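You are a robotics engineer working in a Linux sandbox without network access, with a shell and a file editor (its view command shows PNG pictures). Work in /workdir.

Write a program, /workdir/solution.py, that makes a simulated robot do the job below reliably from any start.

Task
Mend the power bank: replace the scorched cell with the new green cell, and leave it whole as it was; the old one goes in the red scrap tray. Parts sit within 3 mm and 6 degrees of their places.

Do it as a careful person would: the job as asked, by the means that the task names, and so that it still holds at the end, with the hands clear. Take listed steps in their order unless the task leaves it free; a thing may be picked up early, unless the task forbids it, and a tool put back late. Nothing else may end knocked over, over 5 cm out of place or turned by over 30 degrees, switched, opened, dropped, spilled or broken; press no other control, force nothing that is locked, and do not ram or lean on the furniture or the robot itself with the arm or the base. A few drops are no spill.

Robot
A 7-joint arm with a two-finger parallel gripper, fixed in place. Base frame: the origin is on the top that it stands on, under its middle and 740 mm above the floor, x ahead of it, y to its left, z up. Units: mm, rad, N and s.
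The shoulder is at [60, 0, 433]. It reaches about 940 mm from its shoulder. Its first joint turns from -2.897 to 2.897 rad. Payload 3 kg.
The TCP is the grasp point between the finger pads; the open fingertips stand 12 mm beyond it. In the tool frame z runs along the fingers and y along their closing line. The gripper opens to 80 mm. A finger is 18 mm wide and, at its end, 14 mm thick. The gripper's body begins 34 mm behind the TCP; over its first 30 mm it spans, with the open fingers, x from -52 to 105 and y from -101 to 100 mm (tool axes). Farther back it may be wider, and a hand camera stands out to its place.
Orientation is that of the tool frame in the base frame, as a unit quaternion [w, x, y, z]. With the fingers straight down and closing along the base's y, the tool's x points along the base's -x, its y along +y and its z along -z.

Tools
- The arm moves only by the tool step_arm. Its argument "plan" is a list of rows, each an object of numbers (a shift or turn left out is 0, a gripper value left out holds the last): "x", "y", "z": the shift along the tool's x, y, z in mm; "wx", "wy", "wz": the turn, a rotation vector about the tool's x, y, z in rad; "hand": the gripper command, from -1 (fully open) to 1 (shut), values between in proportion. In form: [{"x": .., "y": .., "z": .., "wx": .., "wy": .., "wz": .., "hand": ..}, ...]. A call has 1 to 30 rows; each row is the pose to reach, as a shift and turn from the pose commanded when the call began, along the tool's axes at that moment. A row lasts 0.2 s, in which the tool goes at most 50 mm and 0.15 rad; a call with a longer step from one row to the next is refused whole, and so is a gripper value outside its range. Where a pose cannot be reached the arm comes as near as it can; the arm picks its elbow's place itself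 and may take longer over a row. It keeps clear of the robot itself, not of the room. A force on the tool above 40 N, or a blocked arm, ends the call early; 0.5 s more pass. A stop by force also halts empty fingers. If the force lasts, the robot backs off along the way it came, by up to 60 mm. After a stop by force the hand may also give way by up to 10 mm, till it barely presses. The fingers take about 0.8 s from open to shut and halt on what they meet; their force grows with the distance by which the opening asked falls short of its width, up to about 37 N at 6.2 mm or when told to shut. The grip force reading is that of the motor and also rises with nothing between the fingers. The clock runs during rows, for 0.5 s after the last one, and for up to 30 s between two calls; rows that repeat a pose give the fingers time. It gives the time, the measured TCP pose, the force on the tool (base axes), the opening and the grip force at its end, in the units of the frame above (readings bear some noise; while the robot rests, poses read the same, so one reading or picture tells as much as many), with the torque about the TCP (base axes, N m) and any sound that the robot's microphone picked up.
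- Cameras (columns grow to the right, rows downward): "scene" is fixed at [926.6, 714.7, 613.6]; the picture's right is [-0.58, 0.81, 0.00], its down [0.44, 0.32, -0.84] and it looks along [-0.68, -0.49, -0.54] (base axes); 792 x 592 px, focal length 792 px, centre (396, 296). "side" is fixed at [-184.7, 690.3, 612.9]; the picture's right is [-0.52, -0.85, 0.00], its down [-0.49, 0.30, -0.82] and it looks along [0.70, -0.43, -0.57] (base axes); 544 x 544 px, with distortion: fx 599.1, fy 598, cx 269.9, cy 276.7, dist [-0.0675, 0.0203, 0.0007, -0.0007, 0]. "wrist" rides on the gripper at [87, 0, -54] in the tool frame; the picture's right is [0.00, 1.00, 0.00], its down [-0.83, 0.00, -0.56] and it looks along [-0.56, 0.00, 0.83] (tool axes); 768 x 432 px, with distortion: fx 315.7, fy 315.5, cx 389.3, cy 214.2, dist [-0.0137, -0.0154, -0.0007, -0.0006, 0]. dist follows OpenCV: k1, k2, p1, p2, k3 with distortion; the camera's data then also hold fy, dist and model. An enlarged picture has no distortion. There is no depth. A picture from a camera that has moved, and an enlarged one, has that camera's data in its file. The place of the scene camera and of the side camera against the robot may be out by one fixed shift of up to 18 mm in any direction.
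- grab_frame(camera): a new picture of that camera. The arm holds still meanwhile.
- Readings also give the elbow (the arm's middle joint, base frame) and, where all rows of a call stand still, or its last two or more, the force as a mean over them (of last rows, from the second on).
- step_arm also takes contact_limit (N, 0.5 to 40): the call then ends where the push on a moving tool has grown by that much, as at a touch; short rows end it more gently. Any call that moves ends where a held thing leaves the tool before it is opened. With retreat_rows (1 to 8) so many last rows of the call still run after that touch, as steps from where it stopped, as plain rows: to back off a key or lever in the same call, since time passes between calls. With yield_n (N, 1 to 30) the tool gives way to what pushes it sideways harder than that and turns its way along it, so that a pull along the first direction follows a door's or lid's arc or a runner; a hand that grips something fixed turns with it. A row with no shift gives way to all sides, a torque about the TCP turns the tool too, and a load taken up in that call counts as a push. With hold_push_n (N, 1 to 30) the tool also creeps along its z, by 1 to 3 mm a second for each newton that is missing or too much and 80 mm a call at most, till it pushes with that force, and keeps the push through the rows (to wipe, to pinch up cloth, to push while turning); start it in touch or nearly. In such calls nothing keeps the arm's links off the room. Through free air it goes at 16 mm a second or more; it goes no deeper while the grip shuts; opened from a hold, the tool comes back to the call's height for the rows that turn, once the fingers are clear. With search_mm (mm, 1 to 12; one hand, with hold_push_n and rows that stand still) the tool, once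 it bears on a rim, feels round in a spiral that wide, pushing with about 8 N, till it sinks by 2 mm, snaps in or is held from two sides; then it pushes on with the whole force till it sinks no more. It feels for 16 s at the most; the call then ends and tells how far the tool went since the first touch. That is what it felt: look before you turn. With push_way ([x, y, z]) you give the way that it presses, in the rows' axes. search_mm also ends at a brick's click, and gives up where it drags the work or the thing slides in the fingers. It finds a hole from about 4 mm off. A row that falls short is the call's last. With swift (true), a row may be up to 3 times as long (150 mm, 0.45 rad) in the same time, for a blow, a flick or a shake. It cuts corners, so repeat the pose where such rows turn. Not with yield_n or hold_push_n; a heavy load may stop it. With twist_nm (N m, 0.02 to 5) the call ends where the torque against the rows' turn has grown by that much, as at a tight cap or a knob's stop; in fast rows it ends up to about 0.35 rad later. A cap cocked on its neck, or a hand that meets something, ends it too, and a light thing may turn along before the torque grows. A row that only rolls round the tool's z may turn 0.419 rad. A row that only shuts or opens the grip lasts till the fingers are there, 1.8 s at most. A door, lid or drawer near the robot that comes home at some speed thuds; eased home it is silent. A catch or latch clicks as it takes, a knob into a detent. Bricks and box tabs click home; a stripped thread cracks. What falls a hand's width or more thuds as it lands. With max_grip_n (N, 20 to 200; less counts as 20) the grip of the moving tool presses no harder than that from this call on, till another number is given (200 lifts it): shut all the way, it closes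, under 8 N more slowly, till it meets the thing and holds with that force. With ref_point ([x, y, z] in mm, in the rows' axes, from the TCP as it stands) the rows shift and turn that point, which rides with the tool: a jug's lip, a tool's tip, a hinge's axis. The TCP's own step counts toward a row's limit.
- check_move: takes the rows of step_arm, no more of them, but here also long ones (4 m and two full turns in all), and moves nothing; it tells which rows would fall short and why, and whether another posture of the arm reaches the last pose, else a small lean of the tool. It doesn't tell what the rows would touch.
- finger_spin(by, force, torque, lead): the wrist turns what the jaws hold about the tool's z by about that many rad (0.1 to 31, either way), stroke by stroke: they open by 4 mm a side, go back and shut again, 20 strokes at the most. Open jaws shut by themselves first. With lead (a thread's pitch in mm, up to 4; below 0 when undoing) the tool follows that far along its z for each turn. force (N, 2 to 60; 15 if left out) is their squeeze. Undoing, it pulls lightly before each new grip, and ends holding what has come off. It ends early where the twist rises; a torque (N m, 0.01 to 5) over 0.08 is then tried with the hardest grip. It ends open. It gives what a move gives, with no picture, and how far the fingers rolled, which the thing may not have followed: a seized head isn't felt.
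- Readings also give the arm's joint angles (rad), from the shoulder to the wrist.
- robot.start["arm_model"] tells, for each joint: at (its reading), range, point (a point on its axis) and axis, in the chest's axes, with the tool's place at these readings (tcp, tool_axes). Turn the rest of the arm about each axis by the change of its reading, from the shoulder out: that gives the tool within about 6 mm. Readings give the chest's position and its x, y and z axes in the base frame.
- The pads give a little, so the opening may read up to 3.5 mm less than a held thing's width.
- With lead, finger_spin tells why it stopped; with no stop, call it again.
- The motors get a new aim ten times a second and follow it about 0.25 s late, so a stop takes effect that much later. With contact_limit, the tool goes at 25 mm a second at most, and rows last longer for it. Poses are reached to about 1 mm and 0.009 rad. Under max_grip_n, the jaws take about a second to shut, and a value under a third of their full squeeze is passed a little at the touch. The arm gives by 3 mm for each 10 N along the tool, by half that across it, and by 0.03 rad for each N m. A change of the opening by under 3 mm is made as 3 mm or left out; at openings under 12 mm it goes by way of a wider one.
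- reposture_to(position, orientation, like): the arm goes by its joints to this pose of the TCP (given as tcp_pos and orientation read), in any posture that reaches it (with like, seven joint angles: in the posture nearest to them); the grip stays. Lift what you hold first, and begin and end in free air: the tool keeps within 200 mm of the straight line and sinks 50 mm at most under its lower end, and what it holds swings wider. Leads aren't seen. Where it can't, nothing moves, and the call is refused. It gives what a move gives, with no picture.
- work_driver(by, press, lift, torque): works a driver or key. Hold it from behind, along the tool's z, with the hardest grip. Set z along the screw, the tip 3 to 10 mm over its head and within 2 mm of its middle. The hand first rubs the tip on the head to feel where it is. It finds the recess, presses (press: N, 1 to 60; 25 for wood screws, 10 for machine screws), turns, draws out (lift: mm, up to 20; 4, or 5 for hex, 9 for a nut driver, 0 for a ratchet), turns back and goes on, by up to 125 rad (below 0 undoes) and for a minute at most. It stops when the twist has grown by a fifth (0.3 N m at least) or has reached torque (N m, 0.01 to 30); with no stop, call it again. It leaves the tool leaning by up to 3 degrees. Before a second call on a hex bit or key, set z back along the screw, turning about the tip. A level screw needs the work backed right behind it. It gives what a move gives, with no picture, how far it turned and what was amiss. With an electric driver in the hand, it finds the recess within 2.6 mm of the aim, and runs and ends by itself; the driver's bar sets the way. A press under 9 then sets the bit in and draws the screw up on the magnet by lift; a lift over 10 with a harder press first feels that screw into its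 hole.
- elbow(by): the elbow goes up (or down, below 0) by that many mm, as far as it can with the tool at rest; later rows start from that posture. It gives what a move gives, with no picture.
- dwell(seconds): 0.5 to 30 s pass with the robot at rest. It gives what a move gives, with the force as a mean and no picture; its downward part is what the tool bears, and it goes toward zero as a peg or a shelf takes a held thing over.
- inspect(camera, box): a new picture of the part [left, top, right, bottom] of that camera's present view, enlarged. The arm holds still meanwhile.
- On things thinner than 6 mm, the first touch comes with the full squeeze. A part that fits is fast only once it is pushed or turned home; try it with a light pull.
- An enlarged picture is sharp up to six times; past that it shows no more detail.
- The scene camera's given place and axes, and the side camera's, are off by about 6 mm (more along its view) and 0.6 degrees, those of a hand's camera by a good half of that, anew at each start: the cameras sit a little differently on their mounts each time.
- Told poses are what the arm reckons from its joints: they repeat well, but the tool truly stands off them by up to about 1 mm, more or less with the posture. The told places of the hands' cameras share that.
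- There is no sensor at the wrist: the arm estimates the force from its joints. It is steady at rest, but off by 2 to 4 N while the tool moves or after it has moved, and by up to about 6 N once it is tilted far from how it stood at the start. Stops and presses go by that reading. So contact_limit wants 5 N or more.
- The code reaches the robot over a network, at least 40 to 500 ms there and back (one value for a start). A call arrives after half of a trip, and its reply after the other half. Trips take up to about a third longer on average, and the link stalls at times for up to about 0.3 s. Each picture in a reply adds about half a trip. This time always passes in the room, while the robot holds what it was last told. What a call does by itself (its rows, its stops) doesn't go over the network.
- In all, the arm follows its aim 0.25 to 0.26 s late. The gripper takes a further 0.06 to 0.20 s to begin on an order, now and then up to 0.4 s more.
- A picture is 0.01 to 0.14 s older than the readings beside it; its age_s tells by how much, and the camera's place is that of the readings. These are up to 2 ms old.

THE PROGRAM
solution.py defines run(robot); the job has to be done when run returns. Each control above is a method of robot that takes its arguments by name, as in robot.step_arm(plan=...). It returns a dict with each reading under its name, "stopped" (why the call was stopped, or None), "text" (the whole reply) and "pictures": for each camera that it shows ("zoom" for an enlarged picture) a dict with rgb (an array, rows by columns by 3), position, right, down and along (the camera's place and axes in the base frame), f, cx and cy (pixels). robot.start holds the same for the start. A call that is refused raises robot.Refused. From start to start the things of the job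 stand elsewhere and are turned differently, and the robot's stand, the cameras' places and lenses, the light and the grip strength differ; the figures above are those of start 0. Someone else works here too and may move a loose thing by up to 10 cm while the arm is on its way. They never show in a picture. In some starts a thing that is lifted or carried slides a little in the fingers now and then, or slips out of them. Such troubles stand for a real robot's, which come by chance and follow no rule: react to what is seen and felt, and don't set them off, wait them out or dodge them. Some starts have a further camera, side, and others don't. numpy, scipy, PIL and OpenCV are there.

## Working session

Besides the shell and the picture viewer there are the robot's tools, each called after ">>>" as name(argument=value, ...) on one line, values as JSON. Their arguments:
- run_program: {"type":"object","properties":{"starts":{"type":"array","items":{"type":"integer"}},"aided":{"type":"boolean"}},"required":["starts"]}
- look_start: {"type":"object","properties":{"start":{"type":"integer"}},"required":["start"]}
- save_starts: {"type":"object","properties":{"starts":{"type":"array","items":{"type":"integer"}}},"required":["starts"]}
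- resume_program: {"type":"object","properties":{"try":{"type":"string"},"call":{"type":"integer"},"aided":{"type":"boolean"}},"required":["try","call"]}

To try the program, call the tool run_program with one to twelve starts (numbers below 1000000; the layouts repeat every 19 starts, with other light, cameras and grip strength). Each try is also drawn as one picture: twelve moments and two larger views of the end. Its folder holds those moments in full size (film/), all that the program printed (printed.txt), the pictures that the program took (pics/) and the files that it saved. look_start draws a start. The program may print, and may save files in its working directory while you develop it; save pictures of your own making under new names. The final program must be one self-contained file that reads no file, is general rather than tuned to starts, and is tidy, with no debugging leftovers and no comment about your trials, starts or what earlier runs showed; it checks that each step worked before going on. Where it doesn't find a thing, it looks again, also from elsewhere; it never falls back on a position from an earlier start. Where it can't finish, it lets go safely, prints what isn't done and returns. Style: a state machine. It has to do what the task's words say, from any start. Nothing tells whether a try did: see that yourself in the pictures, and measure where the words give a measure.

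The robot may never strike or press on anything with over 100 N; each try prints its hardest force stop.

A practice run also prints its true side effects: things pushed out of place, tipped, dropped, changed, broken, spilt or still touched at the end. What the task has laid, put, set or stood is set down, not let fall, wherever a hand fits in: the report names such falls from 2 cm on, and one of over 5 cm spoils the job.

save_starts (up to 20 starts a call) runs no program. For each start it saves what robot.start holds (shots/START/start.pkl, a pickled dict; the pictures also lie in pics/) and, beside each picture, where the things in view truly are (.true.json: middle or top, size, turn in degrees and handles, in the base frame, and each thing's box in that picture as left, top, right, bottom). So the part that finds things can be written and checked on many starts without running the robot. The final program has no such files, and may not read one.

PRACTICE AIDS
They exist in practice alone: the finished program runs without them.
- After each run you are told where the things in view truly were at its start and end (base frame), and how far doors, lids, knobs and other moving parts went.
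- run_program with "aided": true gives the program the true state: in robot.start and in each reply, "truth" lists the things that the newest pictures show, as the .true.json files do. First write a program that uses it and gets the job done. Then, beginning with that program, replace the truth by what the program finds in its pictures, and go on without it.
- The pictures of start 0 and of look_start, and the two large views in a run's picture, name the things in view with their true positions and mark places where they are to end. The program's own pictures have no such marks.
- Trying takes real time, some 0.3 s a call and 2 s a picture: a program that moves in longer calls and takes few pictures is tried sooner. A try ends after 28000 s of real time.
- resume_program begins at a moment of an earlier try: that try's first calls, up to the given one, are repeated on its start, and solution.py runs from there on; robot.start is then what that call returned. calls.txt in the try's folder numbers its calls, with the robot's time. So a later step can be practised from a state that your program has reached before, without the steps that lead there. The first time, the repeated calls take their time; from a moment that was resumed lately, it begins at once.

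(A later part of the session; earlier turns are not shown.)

```bash
cd /workdir && cat src/c_vision.py src/d_arm.py
```

```text
# --------------------------------------------------------------------- vision

MAT_COLOUR = np.array([69.0, 92.0, 122.0])      # in neutral light


class Eye:
    """What has been learnt about a camera: its misplacement and colour cast."""

    def __init__(self):
        self.error = Pose()
        self.gain = np.ones(3)


class Picture:
    """One picture, taken as that of a pinhole camera."""

    def __init__(self, data, eye, screens=()):
        self.eye = eye
        self.screens = screens      # solids in the way, each with its pose
        self.raw = cv2.GaussianBlur(data["rgb"].astype(np.float32), (0, 0), 0.8)
        self.size = np.array(self.raw.shape[1::-1])
        self.focal = float(data["f"])
        self.centre = np.array([data["cx"], data["cy"]], float)
        u, _, vt = np.linalg.svd(np.c_[data["right"], data["down"], data["along"]])
        self.told = Pose(data["position"], u @ vt)
        self.develop()

    def develop(self):
        gain = self.eye.gain.astype(np.float32)
        self.rgb = np.minimum(self.raw * gain, 255 * gain.min())
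        self.maps = {}

    def balance(self):
        """Learn the camera's colour cast, taking the bluest patches for the board."""
        patches = cv2.resize(self.raw, None, fx=1 / 8, fy=1 / 8, interpolation=cv2.INTER_AREA)
        blueness = (patches[..., 2] - patches[..., 0]) / (patches.sum(2) + 40)
        mat = np.median(patches[blueness >= np.percentile(blueness, 92)], 0)
        self.eye.gain = MAT_COLOUR / np.maximum(mat, 10)
        self.develop()
        return self

    @property
    def camera(self):
        return self.told @ self.eye.error

    def project(self, points, camera=None):
        local = (camera or self.camera).inverse @ points
        return self.centre + self.focal * local[..., :2] / np.maximum(local[..., 2:], 1)

    def on_level(self, pixels, z):
        """Where the sight lines of the pixels meet the level z."""
        xy = (np.asarray(pixels, float) - self.centre) / self.focal
        rays = np.concatenate([xy, np.ones_like(xy[..., :1])], -1) @ self.camera.R.T
        return self.camera.p + rays * (z - self.camera.p[2]) / np.minimum(rays[..., 2:], -1e-3)

    def colour(self, name):
        """A map that is near 1 on the named colour and near 0 off it."""
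        if name.startswith("not "):
            return 1 - self.colour(name[4:])
        if name not in self.maps:
            total = self.rgb.sum(2) + 40
            r, g, b = (self.rgb[..., k] / total for k in range(3))
            self.maps[name] = np.clip(COLOURS[name](r, g, b, total), 0, 1).astype(np.float32)
        return self.maps[name]

    def sample(self, image, pixels):
        pixels = np.atleast_2d(pixels).astype(np.float32)
        grid = pixels if pixels.ndim == 3 else pixels[None]
        values = cv2.remap(image, grid[..., 0], grid[..., 1], cv2.INTER_LINEAR,
                           borderMode=cv2.BORDER_REPLICATE)
        return values if pixels.ndim == 3 else values[0]

    def shows(self, points, own=()):
        """Which points are in the picture, and not behind the hand or its load."""
        pixels = self.project(points)
        seen = ((pixels >= 2) & (pixels < self.size - 3)).all(-1)
        for solid, pose in self.screens:
            if solid not in own:
                back = pose.inverse
                seen &= ~solid.hides(back @ self.camera.p, back @ points)
        return seen


COLOURS = {
    "blue": lambda r, g, b, total: (b - r) / 0.2,
    "green": lambda r, g, b, total: (g - np.maximum(r, b)) / 0.16,
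    "red": lambda r, g, b, total: (r - g - np.maximum(g - b, 0)) / 0.25,
    "orange": lambda r, g, b, total: np.minimum(r - g, 1.5 * (g - b)) / 0.2,
    "brown": lambda r, g, b, total: np.min([r - b, 3 * (g - b), 0.7 - 3.3 * (r - g)], 0) / 0.2,
    "white": lambda r, g, b, total: np.log(total / 150) / 1.7 * np.clip(
        1.3 - 6 * np.maximum(np.abs(r - b), np.abs(g - (r + b) / 2)), 0, 1),
}


def outline(picture, shape, pose, spacing=1.5):
    """Visible points of a shape's outline: (solid, own points, pixel normals)."""
    eye = pose.inverse @ picture.camera.p
    for solid in shape:
        if solid.colour is None:
            continue
        pixels = picture.project(pose @ solid.points).astype(np.float32)
        order = cv2.convexHull(pixels, returnPoints=False)[:, 0]
        order = np.r_[order, order[0]]
        corners = solid.points[order]
        along = np.r_[0, np.cumsum(np.linalg.norm(np.diff(corners, axis=0), axis=1) + 1e-6)]
        marks = np.arange(spacing / 2, along[-1], spacing)
        points = np.stack([np.interp(marks, along, corners[:, k]) for k in range(3)], 1)
        sides = np.diff(pixels[order], axis=0)[np.searchsorted(along, marks) - 1]
        normals = unit(sides[:, ::-1] * [1, -1] + 1e-9)
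        seen = picture.shows(pose @ points, shape)
        backed = np.zeros(len(points), bool)
        for other in shape:
            if other is not solid:
                seen &= ~other.hides(eye, points)
                if solid.faint or other.colour == solid.colour:
                    backed |= other.hides(eye, 2 * points - eye)
        seen &= backed == solid.faint
        if seen.any():
            yield solid, points[seen], normals[seen]


Edges = namedtuple("Edges", "picture points pixels normals scale found")
Fit = namedtuple("Fit", "pose support")


def find_edges(picture, shape, pose, reach):
    """Look across the outline, `reach` to each side, for where the colour ends."""
    for solid, points, normals in outline(picture, shape, pose):
        world = pose @ points
        scale = picture.focal / (picture.camera.inverse @ world)[:, 2]
        rows = np.arange(len(points))

        def across(image, middles, steps):
            return picture.sample(image, middles[:, None] + steps[:, None] * normals[:, None])

        count = np.ceil(reach * scale.mean()) + 1
        steps = np.arange(-count - 2, count + 3)
        values = across(picture.colour(solid.colour), picture.project(world), steps)
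        drop = (values[:, :-4] + values[:, 1:-3] - values[:, 3:-1] - values[:, 4:]) / 2
        best = np.argmax(drop * (1 - 0.5 * (steps[2:-2] / count) ** 2), 1)
        found = drop[rows, best] > 0.1
        pixels = picture.project(world) + steps[best + 2, None] * normals

        # A colour map spreads into dark surroundings; the plain picture doesn't.
        rgb = across(picture.rgb, pixels, np.arange(-4.0, 5.0))
        profile = np.einsum("nsc,nc->ns", rgb, rgb[:, :2].sum(1) - rgb[:, -2:].sum(1))
        slope = profile[:, :-2] - profile[:, 2:]
        best = 1 + np.argmax(slope[:, 1:-1], 1)
        a, b, c = (slope[rows, best + k] for k in (-1, 0, 1))
        shift = best - 3 + np.clip((a - c) / np.minimum(2 * (a - 2 * b + c), -1e-6), -1, 1)
        pixels += shift[:, None] * normals
        found &= ((pixels > 2) & (pixels < picture.size - 3)).all(1)
        yield Edges(picture, points, pixels, normals, scale, found)


def edge_errors(edges, pose):
    """How far each edge that was found lies off the outline."""
    return np.concatenate([np.zeros(0)] + [
        (((e.picture.project(pose @ e.points) - e.pixels) * e.normals).sum(1) / e.scale)[e.found]
        for e in edges])


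def fit_shape(pictures, shape, guess, freedom, reach=6.0):
    """Fit a shape's outline to pictures.

    `freedom` tells how far the pose may be off the guess along and about its
    own axes; six more numbers do the same for the camera's error, which is then
    fitted along with it. The support is the share of the outline that is borne
    out, in the picture where that is least.
    """
    free = np.flatnonzero(freedom)
    spread = np.array(freedom, float)[free]
    eye = pictures[0].eye
    error = eye.error

    def moved(v):
        change = np.zeros(12)
        change[free] = v * spread
        eye.error = error @ Pose.of(change[6:])
        return guess @ Pose.of(change[:6])

    v = np.zeros(len(free))
    for width in reach * np.array([1, 1, 0.6, 0.35, 0.2, 0, 0]):
        width = max(width, 1.0)
        edges = [e for p in pictures for e in find_edges(p, shape, moved(v), width)]
        for _ in range(3):
            errors = edge_errors(edges, moved(v))
            slopes = np.stack([edge_errors(edges, moved(v + 1e-3 * d)) - errors
                               for d in np.eye(len(v))], 1) / 1e-3
            weights = 1 / (errors ** 2 + (width / 4) ** 2) / (1 + (errors / width * 2) ** 4) / 4
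            v -= np.linalg.solve(slopes.T @ (slopes * weights[:, None]) + np.eye(len(v)),
                                 slopes.T @ (errors * weights) + v)
    return Fit(moved(v), min(support(p, shape, moved(v)) for p in pictures))


def support(picture, shape, pose):
    """The share of the outline along which the picture has the right edge."""
    edges = list(find_edges(picture, shape, pose, 1.5))
    total = sum(len(e.points) for e in edges)
    if total < 20:
        return 0.0
    slack = 0.45 + 1 / edges[0].scale.mean()
    return float((np.abs(edge_errors(edges, pose)) < slack).sum() / total)


def has_colours(picture, shape, pose):
    """Whether each piece of the shape shows its colour well inside its outline."""
    for solid in shape:
        if solid.colour and not solid.faint:
            points = pose @ (0.6 * solid.points + 0.4 * solid.points.mean(0))
            values = picture.sample(picture.colour(solid.colour), picture.project(points))
            if np.percentile(values, 75) < 0.4:
                return False
    return True


class Plan:
    """Pictures redrawn as seen from straight above, for things at one level."""

    def __init__(self, pictures, frame, half_size, level, pitch):
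        self.frame, self.pitch = frame, pitch
        xs, ys = np.meshgrid(*(np.arange(-half, half, pitch) for half in half_size))
        self.points = frame.at_height(level) @ np.dstack([xs, ys, 0 * xs])
        self.sources = [(picture, picture.project(self.points),
                         picture.shows(self.points.reshape(-1, 3)).reshape(xs.shape))
                        for picture in pictures]

    def colour(self, name):
        return np.mean([picture.sample(picture.colour(name), pixels) * seen
                        for picture, pixels, seen in self.sources], 0)

    def stamp(self, points, radius):
        """The footprint of level points, as a mask round the origin."""
        mask = np.zeros((2 * radius + 1, 2 * radius + 1), np.uint8)
        hull = cv2.convexHull(np.round((points[:, :2] / self.pitch + radius) * 8).astype(np.int32))
        return cv2.fillConvexPoly(mask, hull, 1, shift=3).astype(np.float32)

    def spot(self, shape, allowed, count=4):
        """Likely level poses of a shape as (score, pose), the best first."""
        solids = [solid for solid in shape if solid.colour and not solid.faint]
        rim = max(2, int(round(8 / self.pitch)))
        extent = max(np.hypot(*solid.points[:, :2].T).max() for solid in solids)
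        radius = int(extent / self.pitch) + rim + 1
        maps = {solid.colour: self.colour(solid.colour) for solid in solids}
        disc = cv2.getStructuringElement(cv2.MORPH_ELLIPSE, (2 * rim + 1, 2 * rim + 1))
        yaws = np.arange(0, np.pi * len(maps), np.pi / 18)
        scores = []
        for yaw in yaws:
            score = 0
            for name, image in maps.items():
                body = np.max([self.stamp(turn(z=yaw) @ solid.points, radius)
                               for solid in solids if solid.colour == name], 0)
                border = cv2.dilate(body, disc) - body
                weight = 1 if name == solids[0].colour else 0.25
                score += weight * cv2.filter2D(image, -1, body / body.sum() - border / border.sum(),
                                               borderType=cv2.BORDER_CONSTANT)
            scores.append(score)
        best, which = np.max(scores, 0) * allowed, np.argmax(scores, 0)
        found = []
        for _ in range(count):
            peak = np.unravel_index(np.argmax(best), best.shape)
            if best[peak] < 0.25:
                break
            pose = flat(*self.points[peak], self.frame.yaw + yaws[which[peak]])
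            found.append((float(best[peak]), pose))
            best[np.linalg.norm(self.points - self.points[peak], axis=2) < 0.45 * extent] = 0
        return found


def spot_closed_bank(picture):
    """Rough poses of white lids that have the blue board all round them."""
    plan = Plan([picture], flat(300, 0, 0), (650, 850), LID_HOME.p[2] - 8, 4.0)
    blue = (plan.colour("blue") > 0.4).astype(np.float32)
    surround = np.zeros((71, 71), np.float32)
    cv2.circle(surround, (35, 35), 29, 1.0, 10)
    allowed = cv2.filter2D(blue, -1, surround / surround.sum()) > 0.45
    return [pose.at_height(LID_HOME.p[2]) for _, pose in plan.spot(LID, allowed)]


def darkness(picture, points, percentile):
    """By what share the darkest of the points are darker than most."""
    grey = picture.sample(picture.raw, picture.project(points)).sum(1) + 1
    return 1 - np.percentile(grey, percentile) / np.median(grey)


def has_strap_face(picture, pose):
    """Whether the strap shows a plain top, or a hole in its socket, as it should in this pose."""
    facing = pose.R[:, 2] @ unit(picture.camera.p - pose.p)
    if facing > 0.5:
        return darkness(picture, pose @ box_points((-5, -12, 0), (5, 12, 0), 1), 1) < 0.55
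    socket = pose @ box_points((-4, -4, -15.7), (4, 4, -15.7), 0.7)
    return facing > -0.7 or darkness(picture, socket, 3) > 0.35


def face_lid(picture, pose):
    """The lid's pose turned so that its print lies toward +x, or None if unclear."""
    patch = box_points((13, -14, 0), (30, 14, 0), 0.7)
    ink = [darkness(picture, pose @ way @ patch, 6) for way in (Pose(), HALF_TURN)]
    if max(ink) < 0.03 + 1.5 * min(ink):
        return None
    return pose if ink[0] > ink[1] else pose @ HALF_TURN


# ------------------------------------------------------------------------ arm

SHOULDER = np.array([60.0, 0.0, 433.0])
UPPER_ARM, FOREARM, WRIST_OFFSET = 327.0, 393.0, 88.0
WRIST = Pose([0, 0, -210])              # in the tool frame
FINGERTIP = 12.0                        # beyond the TCP
WIDE_OPEN = 80.0


class Setback(Exception):
    """A step went wrong; the program looks again and tries anew."""


class Missing(Setback):
    """A search of the whole bench was in vain."""


def heading(pose):
    """The level direction in which the hand camera looks."""
    return np.arctan2(-pose.R[1, 0], -pose.R[0, 0])


def polar(pose):
    """Distance and bearing from the shoulder, and the last joint's rough turn."""
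    x, y, _ = pose.p - SHOULDER
    bearing = np.arctan2(y, x)
    return np.array([np.hypot(x, y), bearing, wrap(heading(pose) - bearing - np.pi / 4)])


def strain(tool):
    """0 for a pose that the arm reaches with its elbow up, and more the less it does."""
    wrist = tool @ WRIST
    radius, bearing, twist = polar(wrist)
    outward, sideways, up = turn(z=-bearing) @ tool.R[:, 2]
    pitch = np.arctan2(outward, -up)
    out = radius - WRIST_OFFSET * np.cos(pitch)
    down = SHOULDER[2] - wrist.p[2] + WRIST_OFFSET * np.sin(pitch)
    reach = np.hypot(out, down)
    corner = np.arccos(min((FOREARM ** 2 + reach ** 2 - UPPER_ARM ** 2) / (2 * FOREARM * reach), 1))
    fold = pitch + corner - np.arctan2(out, down) + 0.6 * abs(sideways)
    return (10 * max(fold - 0.34, 0) + max(270 - radius, radius - 720, 0) / 25
            + 3 * max(abs(twist) + 1.2 * np.arccos(min(-up, 1)) - 2.6, 0))


def leg(start, end, stride, swing):
    """Poses from start to end, round the shoulder and within the wrist's range."""
    a, b = polar(start), polar(end)
    spin = (b - a)[1:].sum()
    tilt = (Pose(R=start.R).inverse @ turn(z=-spin) @ Pose(R=end.R)).six[3:]
    length = np.linalg.norm([b[0] - a[0], (b[1] - a[1]) * max(a[0], b[0]), end.p[2] - start.p[2]])
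    count = int(np.ceil(max(length / stride, (abs(spin) + np.linalg.norm(tilt)) / swing, 1)))
    poses = []
    for t in np.arange(1, count + 1) / count:
        radius, bearing, _ = a + t * (b - a)
        xy = SHOULDER[:2] + radius * np.array([np.cos(bearing), np.sin(bearing)])
        R = turn(z=t * spin).R @ start.R @ turn(*(t * tilt)).R
        poses.append(Pose([*xy, start.p[2] + t * (end.p[2] - start.p[2])], R))
    return poses


def finger_points(opening, side):
    """Points on one finger, in the tool frame."""
    return np.array([[x, side * (opening / 2 + t * (14 + 0.4 * max(-z, 0))), z]
                     for z in (FINGERTIP, 5, -2, -10, -18, -26, -34)
                     for x in (-9, 0, 9) for t in (0, 0.5, 1)])


def both_fingers(opening):
    return np.r_[finger_points(opening, 1), finger_points(opening, -1)]


HAND_BODY = np.array(
    [[x, y, -34] for x in np.linspace(-52, 80, 8) for y in np.linspace(-102, 102, 23)]
    + [[105, y, -58] for y in np.linspace(-102, 102, 11)]
    + [[x, y, z] for x in (-52, 25, 105) for y in (-102, 0, 102) for z in (-70, -105)]
    + [[80 * np.cos(a), 80 * np.sin(a), z] for a in np.arange(8) * np.pi / 4 for z in (-170, -260)])


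class Arm:
    """Moves the arm to absolute poses, and takes the hand camera's pictures."""

    def __init__(self, robot):
        self.robot = robot
        self.reading = robot.start
        self.aim = self.pose            # the commanded pose, which rows start from
        self.opening = float(robot.start["grip_width"])
        self.eye = Eye()
        self.lens = Picture(robot.start["pictures"]["wrist"], self.eye)
        self.mount = self.pose.inverse @ self.lens.told
        self.offset = np.zeros(3)       # the true grasp point, in the tool frame
        self.load = None                # the part in the fingers
        self.hold = None                # its pose in the tool frame
        self.snapped = False            # whether a catch was last heard to close

    @property
    def pose(self):
        quaternion = np.roll(self.reading["orientation"], -1)
        return Pose(self.reading["tcp_pos"], Rotation.from_quat(quaternion).as_matrix())

    @property
    def width(self):
        return float(self.reading["grip_width"])

    def rows(self, poses):
        """The plan for the poses. Its turns run on smoothly past a half turn."""
        back, last, plan = self.aim.inverse, np.zeros(3), []
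        for pose in poses:
            six = (back @ pose).six
            if np.linalg.norm(six[3:] - last) > np.pi:
                six[3:] -= 2 * np.pi * unit(six[3:])
            last = six[3:]
            plan.append(dict(zip(("x", "y", "z", "wx", "wy", "wz"), map(float, six))))
        return plan

    def send(self, plan, **options):
        self.reading = self.robot.step_arm(plan=plan, **options)
        for line in self.reading["text"].splitlines():
            if line.startswith("heard"):
                for sound in re.findall(r"snap|pop", line):
                    self.snapped = sound == "snap"

    def step(self, poses, **options):
        """Run one call of rows. Tells whether it ended at a touch."""
        self.send(self.rows(poses), **options)
        stopped, pose = self.reading["stopped"], self.pose
        short = "out of reach" in self.reading["text"]
        miss = (poses[-1].inverse @ pose).six
        off = max(np.linalg.norm(miss[:3]), 100 * np.linalg.norm(miss[3:]))
        if stopped or short:
            self.aim = pose
        elif off > 1.5:
            self.aim = poses[-1] if options else pose
        else:
            self.aim = poses[-1] @ Pose.of(0.3 * miss)
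        if self.load and abs(self.width - self.load.width) > 6:
            part, self.load = self.load, None
            part.pose, part.views = pose @ self.hold, []
            raise Setback(f"the {part.name} has left the fingers")
        if stopped and "contact_limit" not in options:
            raise Setback(f"the arm was stopped: {stopped}")
        if short and off > 3:
            raise Setback("a pose is out of reach")
        return bool(stopped)

    def follow(self, *waypoints):
        """Go through free air, more gently with a load."""
        stride, swing = (25, 0.1) if self.load else (42, 0.14)
        poses = [self.aim]
        for waypoint in waypoints:
            poses += leg(poses[-1], waypoint, stride, swing) + [waypoint]
        for first in range(1, len(poses), 21):
            self.step(poses[first:first + 21])

    def can_follow(self, waypoints):
        poses = [self.aim]
        for waypoint in waypoints:
            poses += leg(poses[-1], waypoint, 150, 0.6)
        try:
            reply = self.robot.check_move(plan=self.rows(poses[1:]))
        except self.robot.Refused:
            return False
        return "short" not in reply["text"]

    def reposture(self, pose):
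        """Go to the pose by the joints, ending with the elbow up and the forearm unturned."""
        quaternion = np.roll(Rotation.from_matrix(pose.R).as_quat(), 1)
        joints = [float(polar(pose)[1]), 0.3, 0.0, 2.1, 0.0, 0.8, -0.8]
        self.reading = self.robot.reposture_to(
            position=pose.p.tolist(), orientation=quaternion.tolist(), like=joints)
        self.aim = self.pose

    def feel(self, shift, force, stride=1.5):
        """Move straight by the shift till a touch. Tells whether there was one."""
        count = int(min(np.ceil(np.linalg.norm(shift) / stride), 30))
        poses = [self.aim + np.multiply(shift, k / count) for k in range(1, count + 1)]
        return self.step(poses, contact_limit=force)

    def settle(self, goal, tolerance):
        """Go to a nearby pose, and correct what the readings show to be off."""
        self.follow(goal)
        for _ in range(6):
            miss = goal.p - self.pose.p
            if (np.abs(miss @ goal.R) <= tolerance).all():
                return
            self.step([self.aim + miss * 0.5])

    def jaws(self, opening):
        if abs(opening - self.opening) > 0.1:
            self.send([{"hand": float(1 - 2 * opening / WIDE_OPEN)}])
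            self.opening = opening

    def release(self, opening):
        part, self.load = self.load, None
        part.pose, part.views = self.pose @ self.hold, []
        self.jaws(opening)

    def look(self, points=None):
        """A picture of the hand camera, enlarged round the points if given."""
        size = self.lens.size
        low, high = np.zeros(2), size
        if points is not None:
            pixels = self.lens.project(points, self.pose @ self.mount @ self.eye.error)
            low, high = np.clip(pixels.min(0), 0, size), np.clip(pixels.max(0), 0, size)
        half = size * np.clip(((high - low + 12) / size).max(), 1 / 5, 1) / 2
        middle = np.clip((low + high) / 2, half, size - half)
        box = [int(round(edge)) for edge in (*(middle - half), *(middle + half))]
        data = self.robot.inspect(camera="wrist", box=box)["pictures"]["zoom"]
        hand = self.pose @ Pose(self.offset)
        screens = [(Solid(finger_points(self.width + 1, side)), hand) for side in (1, -1)]
        if self.load:
            screens += [(solid, self.pose @ self.hold) for solid in self.load.shape]
        return Picture(data, self.eye, screens)

    def vantage(self, target, distance, yaw, pitch):
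        """The tool pose from which the hand camera looks straight at the target."""
        tool = turn(z=yaw) @ HAND_DOWN @ turn(y=pitch)
        camera = tool @ self.mount
        return tool + (target - distance * camera.R[:, 2] - camera.p)
```

```bash
cd /workdir && cat src/e_bench.py devtail.py
```

```text
# ---------------------------------------------------------------------- grips

# The tool's pose in the part's frame; the grip of least cost is the one to prefer.
Grip = namedtuple("Grip", "pose width opening cost")


def either_way(pose, width, opening, cost=0.0):
    """A grip from above at the pose, with the camera toward either end."""
    return [Grip(pose @ HAND_DOWN @ way, width, opening, cost) for way in (Pose(), HALF_TURN)]


def lid_grips():
    for x, z, opening in product((0, 18, -18, 38, -38), (-10, 1), (74, 65)):
        cost = abs(x) / 50 + (z + 10) / 8 + (74 - opening) / 10
        yield from either_way(Pose([x, 0, z]), 58.6, opening, cost)


def strap_grips():
    """By its ends or across it; from aslant to right it when it has toppled; or just to shift it."""
    for opening in (60, 53):
        yield from either_way(Pose([0, 0, 3.6]), 47.0, opening, (60 - opening) / 10)
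    for y in (0, 13, -13):
        yield from either_way(flat(0, y, 4.5, np.pi / 2), 14.5, 25, 1.5 + abs(y) / 13)
    plate = Pose([0, 0, -3])
    for side, pitch, (x, z) in product((1, -1), np.arange(0.2, 3.2, 0.07), [(3.5, 9.5), (7.8, 10.8)]):
        pose = plate @ turn(y=side * pitch) @ Pose([side * x, 0, z])
        yield from either_way(pose, 47.0, 56, 2 + 2 * pitch + x / 5)
    for y in (0, 13, -13, 22, -22):
        yield from either_way(plate @ turn(y=np.pi) @ flat(0, y, 10.5, np.pi / 2), 14.5, 25, 9)
    for pitch in (np.pi / 2, -np.pi / 2):
        yield from either_way(Pose([0, 0, -7.85]) @ turn(y=pitch) @ flat(0, 0, 7, np.pi / 2), 14.5, 25, 9)
        for y, z in product((17, -17, 24, -24), (10, 15)):
            yield from either_way(plate @ turn(y=pitch) @ flat(0, y, z, np.pi / 2), 5.0, 14, 8 + z / 10)


# A finger is thicker than the gap between the cells, so in the bank a cell is
# held with the hand leaning outward and the tips just past the cell's middle.
CELL_RADIUS = 9.2
CELL_WIDTH = 17.0
BAY_LEAN = np.radians(22)
BAY_OPENING = 22.5
BAY_DEPTH = 2.7
BAY_GRIP_X = -4.0                       # between the clips and the strap's post


def lean(seat):
    return turn(x=-np.sign(seat.p[1]) * BAY_LEAN)


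def bay_grips(seat):
    pose = lean(seat) @ Pose([BAY_GRIP_X, 0, FINGERTIP - BAY_DEPTH])
    return either_way(pose, CELL_WIDTH, BAY_OPENING, 1.5)


def cell_grips():
    """Grips that suit the bank, then others to shift a cell that leaves no room for those."""
    for roll, opening in [(0, 32), (0, 25), (0.12, 25), (-0.12, 25), (0.21, 24), (-0.21, 24)]:
        for x in (0, 4, -5):
            pose = turn(x=roll) @ Pose([BAY_GRIP_X + x, 0, FINGERTIP - 5 + 12 * abs(roll)])
            cost = 2 * abs(roll) + (32 - opening + abs(x)) / 20
            yield from either_way(pose, CELL_WIDTH, opening, cost)
    for seat in SEATS:
        yield from bay_grips(seat)
    for pitch in (0, 0.35, -0.35):
        slant = turn(y=pitch) @ Pose([0, 0, FINGERTIP - 4])
        for x in (0, 11, -11, 20, -20):
            yield from either_way(Pose([x, 0, 0]) @ slant, CELL_WIDTH, 26, 3.5 + abs(x) / 40 + abs(pitch))
        for y in (0, 5, -5):
            yield from either_way(flat(0, y, 0, np.pi / 2) @ slant, 64.0, 74, 4 + abs(y) / 10 + abs(pitch))


# ------------------------------------------------------------------ the bench

Box = namedtuple("Box", "frame low high rounding", defaults=[0.0])

TABLE = Box(Pose(), (-900, -900, -500), (900, 900, 0))
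BOARD = Box(Pose(), (-260, -165, -500), (260, 135, MAT))
FIXTURES = (
    [Box(Pose([x, y, 0]), (-4, -14, 0), (4, 14, 17)) for x in (-192, -148.5) for y in (9.5, -46.5, -102.5)]
    + [Box(Pose([165.5, y, 0]), (-6, -6, 0), (6, 6, 18)) for y in (-96, -63)])
LEAFLET_ZONE = Box(Pose([0, -172, 0]) @ turn(x=0.58), (-340, -300, -50), (340, 0, 350))
VISE_BOXES = [Box(Pose(), (x0, -y, 0), (x1, y, top)) for x0, x1, y, top in [
    (-80, 80, 45, 20), (-73, 73, 18, 34),                       # foot and jaws
    (-57, 57, 30, 36), (-56, -23, 27, 44),                      # case and circuit board
    (-20, -6, 27, 52), (39, 52, 27, 52), (26, 36, 5, 52)]]      # clips and post
TRAY_WALLS = [Box(Pose(), (x0, y0, 0), (x1, y1, 26)) for x0, x1, y0, y1 in
              [(-58, -53, -35, 35), (53, 58, -35, 35), (-58, 58, -35, -31), (-58, 58, 31, 35)]]
TRAY_FLOOR = 4.0
TRAVEL_FLOOR = 40.0                     # above whatever may lie on the board
BLIND_FLOOR = 300.0                     # above whatever may stand on the table


def placed(boxes, pose):
    return [box._replace(frame=pose @ box.frame) for box in boxes]


def clearance(points, boxes):
    """The least distance of each set of points from the boxes, negative inside one."""
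    least = np.full(points.shape[:-2], np.inf)
    columns = points.reshape(-1, 3).T
    for box in boxes:
        low, high = np.array([box.low, box.high], float)[..., None]
        local = box.frame.R.T @ (columns - box.frame.p[:, None])
        outside = np.abs(local - (low + high) / 2) - (high - low) / 2
        distance = np.sqrt((np.maximum(outside, 0) ** 2).sum(0)) + np.minimum(outside.max(0), 0)
        least = np.minimum(least, distance.reshape(points.shape[:-1]).min(-1) - box.rounding)
    return least


def rolled_up(pose, up=UP):
    """The pose turned about its own x till its z is nearest to `up`."""
    y = unit(np.cross(up, pose.R[:, 0]))
    return Pose(pose.p, np.c_[pose.R[:, 0], y, np.cross(pose.R[:, 0], y)])


def headroom(tool, opening):
    """How high the lowest point of the hand is."""
    return (tool @ np.r_[HAND_BODY, both_fingers(opening)])[:, 2].min()


class Bench:
    """Where things are, and which ways and places are free."""

    def __init__(self, arm):
        self.arm = arm
        self.board = None
        self.bank = None
        leaning = [turn(y=0.35), turn(y=-0.35)]
        askew = [turn(x=0.45), turn(x=-0.45)]
        fallen = [turn(y=1.45), turn(y=-1.45), turn(y=np.pi)]
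        self.lid = Part("lid", LID, lid_grips(), leaning + askew, LID_HOME)
        self.strap = Part("strap", STRAP, strap_grips(), fallen + askew, STRAP_HOME)
        self.old = Part("scorched cell", cell_shape("brown"), cell_grips(), leaning)
        self.new = Part("new cell", cell_shape("green"), cell_grips(), leaning)
        self.tray = Part("scrap tray", TRAY)
        self.blocked = []               # places where something unknown was met

    def is_cell(self, part):
        return part in (self.old, self.new)

    def sound_cells(self):
        """The poses of the bank's cells that are not known to be scorched."""
        return [self.bank @ seat for seat in SEATS if seat is not self.new.home]

    def obstacles(self, target=None):
        """Boxes round all that is known, but for the part to be gripped and the load."""
        if self.board is None:
            return []
        boxes = placed(FIXTURES + [LEAFLET_ZONE], self.board) + placed(VISE_BOXES, self.bank)
        boxes += [Box(pose, (-25, 0, 0), (25, 0, 0), CELL_RADIUS) for pose in self.sound_cells()]
        for part in (self.lid, self.strap, self.old, self.new, self.tray):
            if part.pose is None or part in (target, self.arm.load):
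                continue
            if part is self.tray and target and span(target.pose.p, part.pose.p) < 60:
                boxes += placed(TRAY_WALLS, part.pose)
            else:
                boxes.append(Box(part.pose, part.low, part.high))
        return boxes

    def over_bank(self, part):
        """Whether any of the part lies on the vise."""
        outline = (self.bank.inverse @ part.pose) @ box_points(part.low, part.high)
        return clearance(outline * [1, 1, 0], VISE_BOXES[:1]) < 2

    def is_home(self, part, slack=4.0):
        """Whether the part is so near its place in the bank, and the right way round."""
        local = (self.bank @ part.home).inverse @ part.pose
        if self.is_cell(part):
            local = rolled_up(local)
        elif part is self.strap and local.R[0, 0] < 0:
            local = local @ HALF_TURN
        corners = box_points(part.low, part.high, 200)
        return np.linalg.norm(local @ corners - corners, axis=1).max() < slack

    def hand_points(self):
        points = [HAND_BODY, both_fingers(self.arm.width)]
        if self.arm.load:
            points.append(self.arm.hold @ box_points(self.arm.load.low, self.arm.load.high))
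        return np.concatenate(points)

    def room_for_hand(self, tools, opening, boxes):
        """The least gap round the fingers at these tool poses, or None where the hand can't be.

        The hand's body and the ground are known with a margin, so their gaps count thrice.
        """
        fingers, body = (np.concatenate([tool @ points for tool in tools])
                         for points in (both_fingers(opening), HAND_BODY))
        ground = placed([BOARD, TABLE], self.board)
        rest = min(clearance(body, boxes + ground), clearance(fingers, ground))
        return min(clearance(fingers, boxes), 3 * rest) if rest > 0.3 else None

    def route(self, goal, *then):
        """The lowest free way to the goal from which the arm can go on, or None."""
        if abs(polar(goal)[2]) > np.radians(155):
            return None
        start, hand, boxes = self.arm.aim, self.hand_points(), self.obstacles()
        floor, checks = BLIND_FLOOR if self.board is None else TRAVEL_FLOOR, 0
        for height in np.arange(min(start.p[2], goal.p[2]), 420, 8):
            a = start.at_height(max(start.p[2], height))
            for b in [goal, goal.at_height(height)] if height > goal.p[2] else [goal]:
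                swept = np.concatenate([pose @ hand for pose in [a] + leg(a, b, 15, 0.15)])
                if swept[:, 2].min() < floor or clearance(swept, boxes) < 7:
                    continue
                way = ([a] if height > start.p[2] else []) + ([goal] if b is goal else [b, goal])
                if self.arm.can_follow(way + list(then)):
                    return way
                checks += 1
                if checks > 1:
                    return None
        return None

    def view(self, target, distance, yaw=None, pitch=0.5):
        """Bring the hand camera over the target, as near to the wish as it can be."""
        yaw = heading(self.arm.aim) if yaw is None else yaw
        hand, boxes, options = self.hand_points(), self.obstacles(), []
        for swing, nod, farther in product(np.arange(-5, 7) * np.pi / 6, (0, -0.25, 0.25, -0.5), (0, 50)):
            pose = self.arm.vantage(target, distance + farther, yaw + swing, pitch + nod)
            options.append((abs(swing) + 4 * abs(nod) + farther / 40 + 2 * strain(pose), pose))
        for pose in cheapest_first(options)[:40]:
            points = pose @ hand
            if points[:, 2].min() > TRAVEL_FLOOR and clearance(points, boxes) > 15:
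                way = self.route(pose)
                if way:
                    return self.arm.follow(*way)
        raise Setback("there is no place to look from")

    def unwind(self):
        """If the forearm has rolled over, the arm reaches little: turn it back, high up."""
        arm = self.arm
        roll, bend = arm.reading["joint angles"][4:6]
        if arm.load or self.board is None or abs(roll) < 1.5 or bend > 0:
            return
        spot = self.board @ [0, 60, BLIND_FLOOR]
        outward = flat(*spot, polar(Pose(spot))[1])
        hand = turn(z=heading(arm.aim) - polar(arm.aim)[1]) @ HAND_DOWN
        for slant in (0.5, 0.3, 0.7):
            way = self.route(outward @ turn(y=-slant) @ hand)
            if way:
                arm.follow(*way)
                return arm.reposture(outward @ hand)

    def set_down_postures(self, part):
        """How the hand can set the held part on level 0 and how it will then lie, upright first."""
        tool = self.arm.hold.inverse
        for side in np.array([0, 1, -1, 2]) * np.pi / 2:
            for slant, gap in product((0, 0.1, -0.1, 0.2, -0.2, 0.3, -0.3), (0, 3)):
                posture = part.resting(turn(y=side + slant), gap)
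                if headroom(posture @ tool, part.width + 14) > 1:
                    yield posture, part.resting(turn(y=side), 0)
                    break

    def stands(self, part):
        """Level tops for the part, each with the obstacles there and its cost.

        On the parked lid the hand has room to lean, as it must to right the strap.
        """
        yield Box(self.board @ Pose([0, 0, MAT]), (-252, -140), (252, 127)), self.obstacles(), 0
        if part is self.strap and self.lid.pose.tilt < 0.03:
            yield Box(self.lid.pose, (-50, -27), (50, 27)), self.obstacles(self.lid), 100

    def free_places(self, part, posture, lying):
        """Where the held part can be set down, each with the tool's pose to take it up again."""
        reserved = list(self.blocked)
        if part is not self.new and self.new.pose is not None:
            reserved.append(Box(self.new.pose, (-50, -35, -9), (50, 35, 9)))
        tool = posture @ self.arm.hold.inverse
        grip = min((grip for grip in part.grips if headroom(lying @ grip.pose, grip.opening) > 1),
                   key=lambda grip: grip.cost - (grip is part.grip)
                   + 0.01 * angle_between(tool, lying @ grip.pose))
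        tools = tool, lying @ grip.pose
        outline = lying @ box_points(part.low, part.high, 12)
        bodies = [(outline, 1), (tools[0] @ both_fingers(min(part.width + 14, WIDE_OPEN)), 1),
                  (tools[1] @ both_fingers(grip.opening), 1), *((tool @ HAND_BODY, 3) for tool in tools)]
        options = []
        for (top, boxes, cost), yaw in product(self.stands(part), np.arange(-3, 5) * np.pi / 4):
            spots = np.array(list(product(range(-240, 241, 12), range(-120, 121, 12), [0])))
            there = (spots[:, None] + turn(z=yaw) @ outline)[..., :2]
            gaps = np.where(((there > top.low) & (there < top.high)).all((1, 2)), 22.0, 0.0)
            for points, weight in bodies:
                spots, gaps = spots[gaps > 5], gaps[gaps > 5]
                there = top.frame @ (spots[:, None] + turn(z=yaw) @ points)
                gaps = np.minimum(gaps, weight * clearance(there, boxes + reserved))
            for spot, gap in zip(spots[gaps > 5], gaps[gaps > 5]):
                place = top.frame @ flat(*spot, yaw)
                if not any(strain(place @ tool) for tool in tools):
                    far = span(place.p, self.bank.p) + 0.3 * span(place.p, self.arm.aim.p)
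                    near_edge = max(-30 - spot[1], spot[1] - 70, 0)
                    options.append((cost + far + 2 * near_edge + 40 * abs(yaw) - 7 * gap,
                                    (place @ posture, place @ tools[1])))
        return cheapest_first(options)


# ---- dev instrumentation (not part of the final program)
import warnings; warnings.simplefilter("ignore", UserWarning)
import functools, pickle, traceback, time as _time
np.set_printoptions(suppress=True, precision=2, linewidth=200)
_log = open("log.txt", "w"); _n = [0]; _job = [None]
def L(*a):
    print(f"[{_n[0]}]", *a, file=_log, flush=True)
def _six(p):
    j = _job[0]
    if j is not None and j.board is not None: p = j.board.inverse @ p
    return np.r_[p.p, np.degrees(Rotation.from_matrix(p.R).as_euler("xyz"))].round(2).tolist()
DROPS = {}; HAZARD = 0.05; SALT = 0; STOP_AFTER = None
_dropped = Counter(); _rng = [None]
def _drop_row(k):
    part = _job[0].arm.load
    if part is None or "contact_limit" in k or "hand" in k["plan"][0] or len(k["plan"]) < 2: return None
    if _dropped[part.name] >= DROPS.get(part.name, 0): return None
    moved = np.linalg.norm(np.diff([[0, 0, 0]] + [[q["x"], q["y"], q["z"]] for q in k["plan"]], axis=0), axis=1)
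    for row, d in enumerate(moved):
        if d > 5 and _rng[0].random() < HAZARD * d / 20:
            _dropped[part.name] += 1
            return row
class _Robot:
    def __init__(s, r): s.r = r; s.start = r.start; s.Refused = r.Refused
    def __getattr__(s, name):
        f = getattr(s.r, name)
        def call(**k):
            _n[0] += 1
            row = _drop_row(k) if name == "step_arm" else None
            if row is None: r = f(**k)
            else:
                arm = _job[0].arm; plan = [dict(q) for q in k["plan"][:row + 3]]
                plan += [dict(plan[-1]) for _ in range(row + 3 - len(plan))]
                for q in plan[row:]: q["hand"] = float(1 - 2 * min(arm.width + 14, 80) / 80)
                f(plan=plan); r = dict(f(plan=[{"hand": 1.0}])); r["stopped"] = "injected"
                L("DROP", arm.load.name, "row", row, "of", len(k["plan"]))
            if name == "step_arm":
                extra = [x[:150] for x in r["text"].split("\n") if not x.startswith(("time_s", "tcp_pos", "orientation", "contact_force", "torque", "grip_w", "grasp_f", "joint a", "elbow", "chest", "joints allow", "mean f", "stops so"))]
                L("   step", len(k["plan"]), {a: b for a, b in k.items() if a != "plan"} or "", "t", r["time_s"], r["tcp_pos"], "F", r["contact_force"], "T", r["torque"], "w", r["grip_width"], extra or "", "Q", r["text"].split("joint angles: ")[1].split("\n")[0], "E", r["text"].split("elbow: ")[1].split("\n")[0], "S %.2f" % strain(_job[0].arm.aim))
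            elif name == "check_move" and "short" in r["text"]: L("   check", r["text"][:150])
            tr = {t["name"]: (t.get("centre"), t["yaw"], t.get("tilt")) for t in r.get("truth") or [] if t["name"] not in ("blue job board", "power bank leaflet", "red scrap tray")}
            if name == "inspect":
                new = {a: b for a, b in tr.items() if _seen.get(a) != b}; _seen.update(tr)
                if new: L("   TRUTH", new)
            return r
        return call
_fit = fit_shape
def fit_shape(pictures, shape, guess, freedom, reach=6.0):
    f = _fit(pictures, shape, guess, freedom, reach)
    L("  fit", shape[0].colour, [getattr(p, "n", 0) for p in pictures], _six(f.pose), "sup %.2f" % f.support)
    _fits.append(([getattr(p, "n", 0) for p in pictures], [(s.points, s.colour, s.faint) for s in shape], f.pose.six, guess.six, f.support, pictures[0].eye.error.six, pictures[0].eye.gain))
    return f
_seen = {}; _fits = []; _screens = {}
_look = Arm.look
def _look2(self, points=None):
    p = _look(self, points); p.n = _n[0]
    _screens[p.n] = [(s.points, q.six) for s, q in p.screens]
    return p
Arm.look = _look2
def _trace(cls, name):
    f = getattr(cls, name)
    @functools.wraps(f)
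    def g(self, *a, **k):
        L(name.upper() if name in Job.STEPS else " " + name, *[x.name for x in a if isinstance(x, Part)])
        try: r = f(self, *a, **k)
        except Setback as e:
            if name in Job.STEPS: L("SETBACK", e)
            raise
        if name == "measure_hold": L("  hold", self.arm.hold.p.round(2), np.degrees(Rotation.from_matrix((self.arm.hold @ HAND_DOWN).R).as_euler("xyz")))
        if name == "calibrate": L("  cal", self.arm.eye.error.six * [1, 1, 1, 1e3, 1e3, 1e3], self.bank.p, np.degrees(self.bank.yaw), self.arm.eye.gain)
        if name == "draw_old_cell": L("  offset", self.arm.offset, "side", self.old.home.p[1])
        if name == "pull_off": L("  home", a[0].home.six.round(3))
        if name in ("tray_is_filled", "cells_match"): L("  " + name + " ->", r)
        if name == "approach": L("  grip", r.pose.six.round(2), np.round(r[1:], 2))
        if name == "find": L("  found", a[0].name, _six(a[0].pose))
        if name == "carry": L("  carry ->", r, _six(a[0]))
        return r
    setattr(cls, name, g)
for _k in list(Job.STEPS) + ["measure_hold", "draw_old_cell", "approach", "grasp", "take", "park", "find", "confirm", "sight_bank", "pull_off", "tray_is_filled", "cells_match", "set_down", "back_off", "find_bank", "press_home", "study", "carry", "unwind"]:
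    if hasattr(Job, _k): _trace(Job, _k)
def run(robot):
    j = _job[0] = Job(_Robot(robot))
    _rng[0] = np.random.default_rng([SALT, int(robot.start["pictures"]["wrist"]["rgb"].sum())])
    try: j.run()
    except Exception: L(traceback.format_exc()); print(traceback.format_exc()[-600:])
    pickle.dump((_fits, _screens), open("fits.pkl", "wb"))
```

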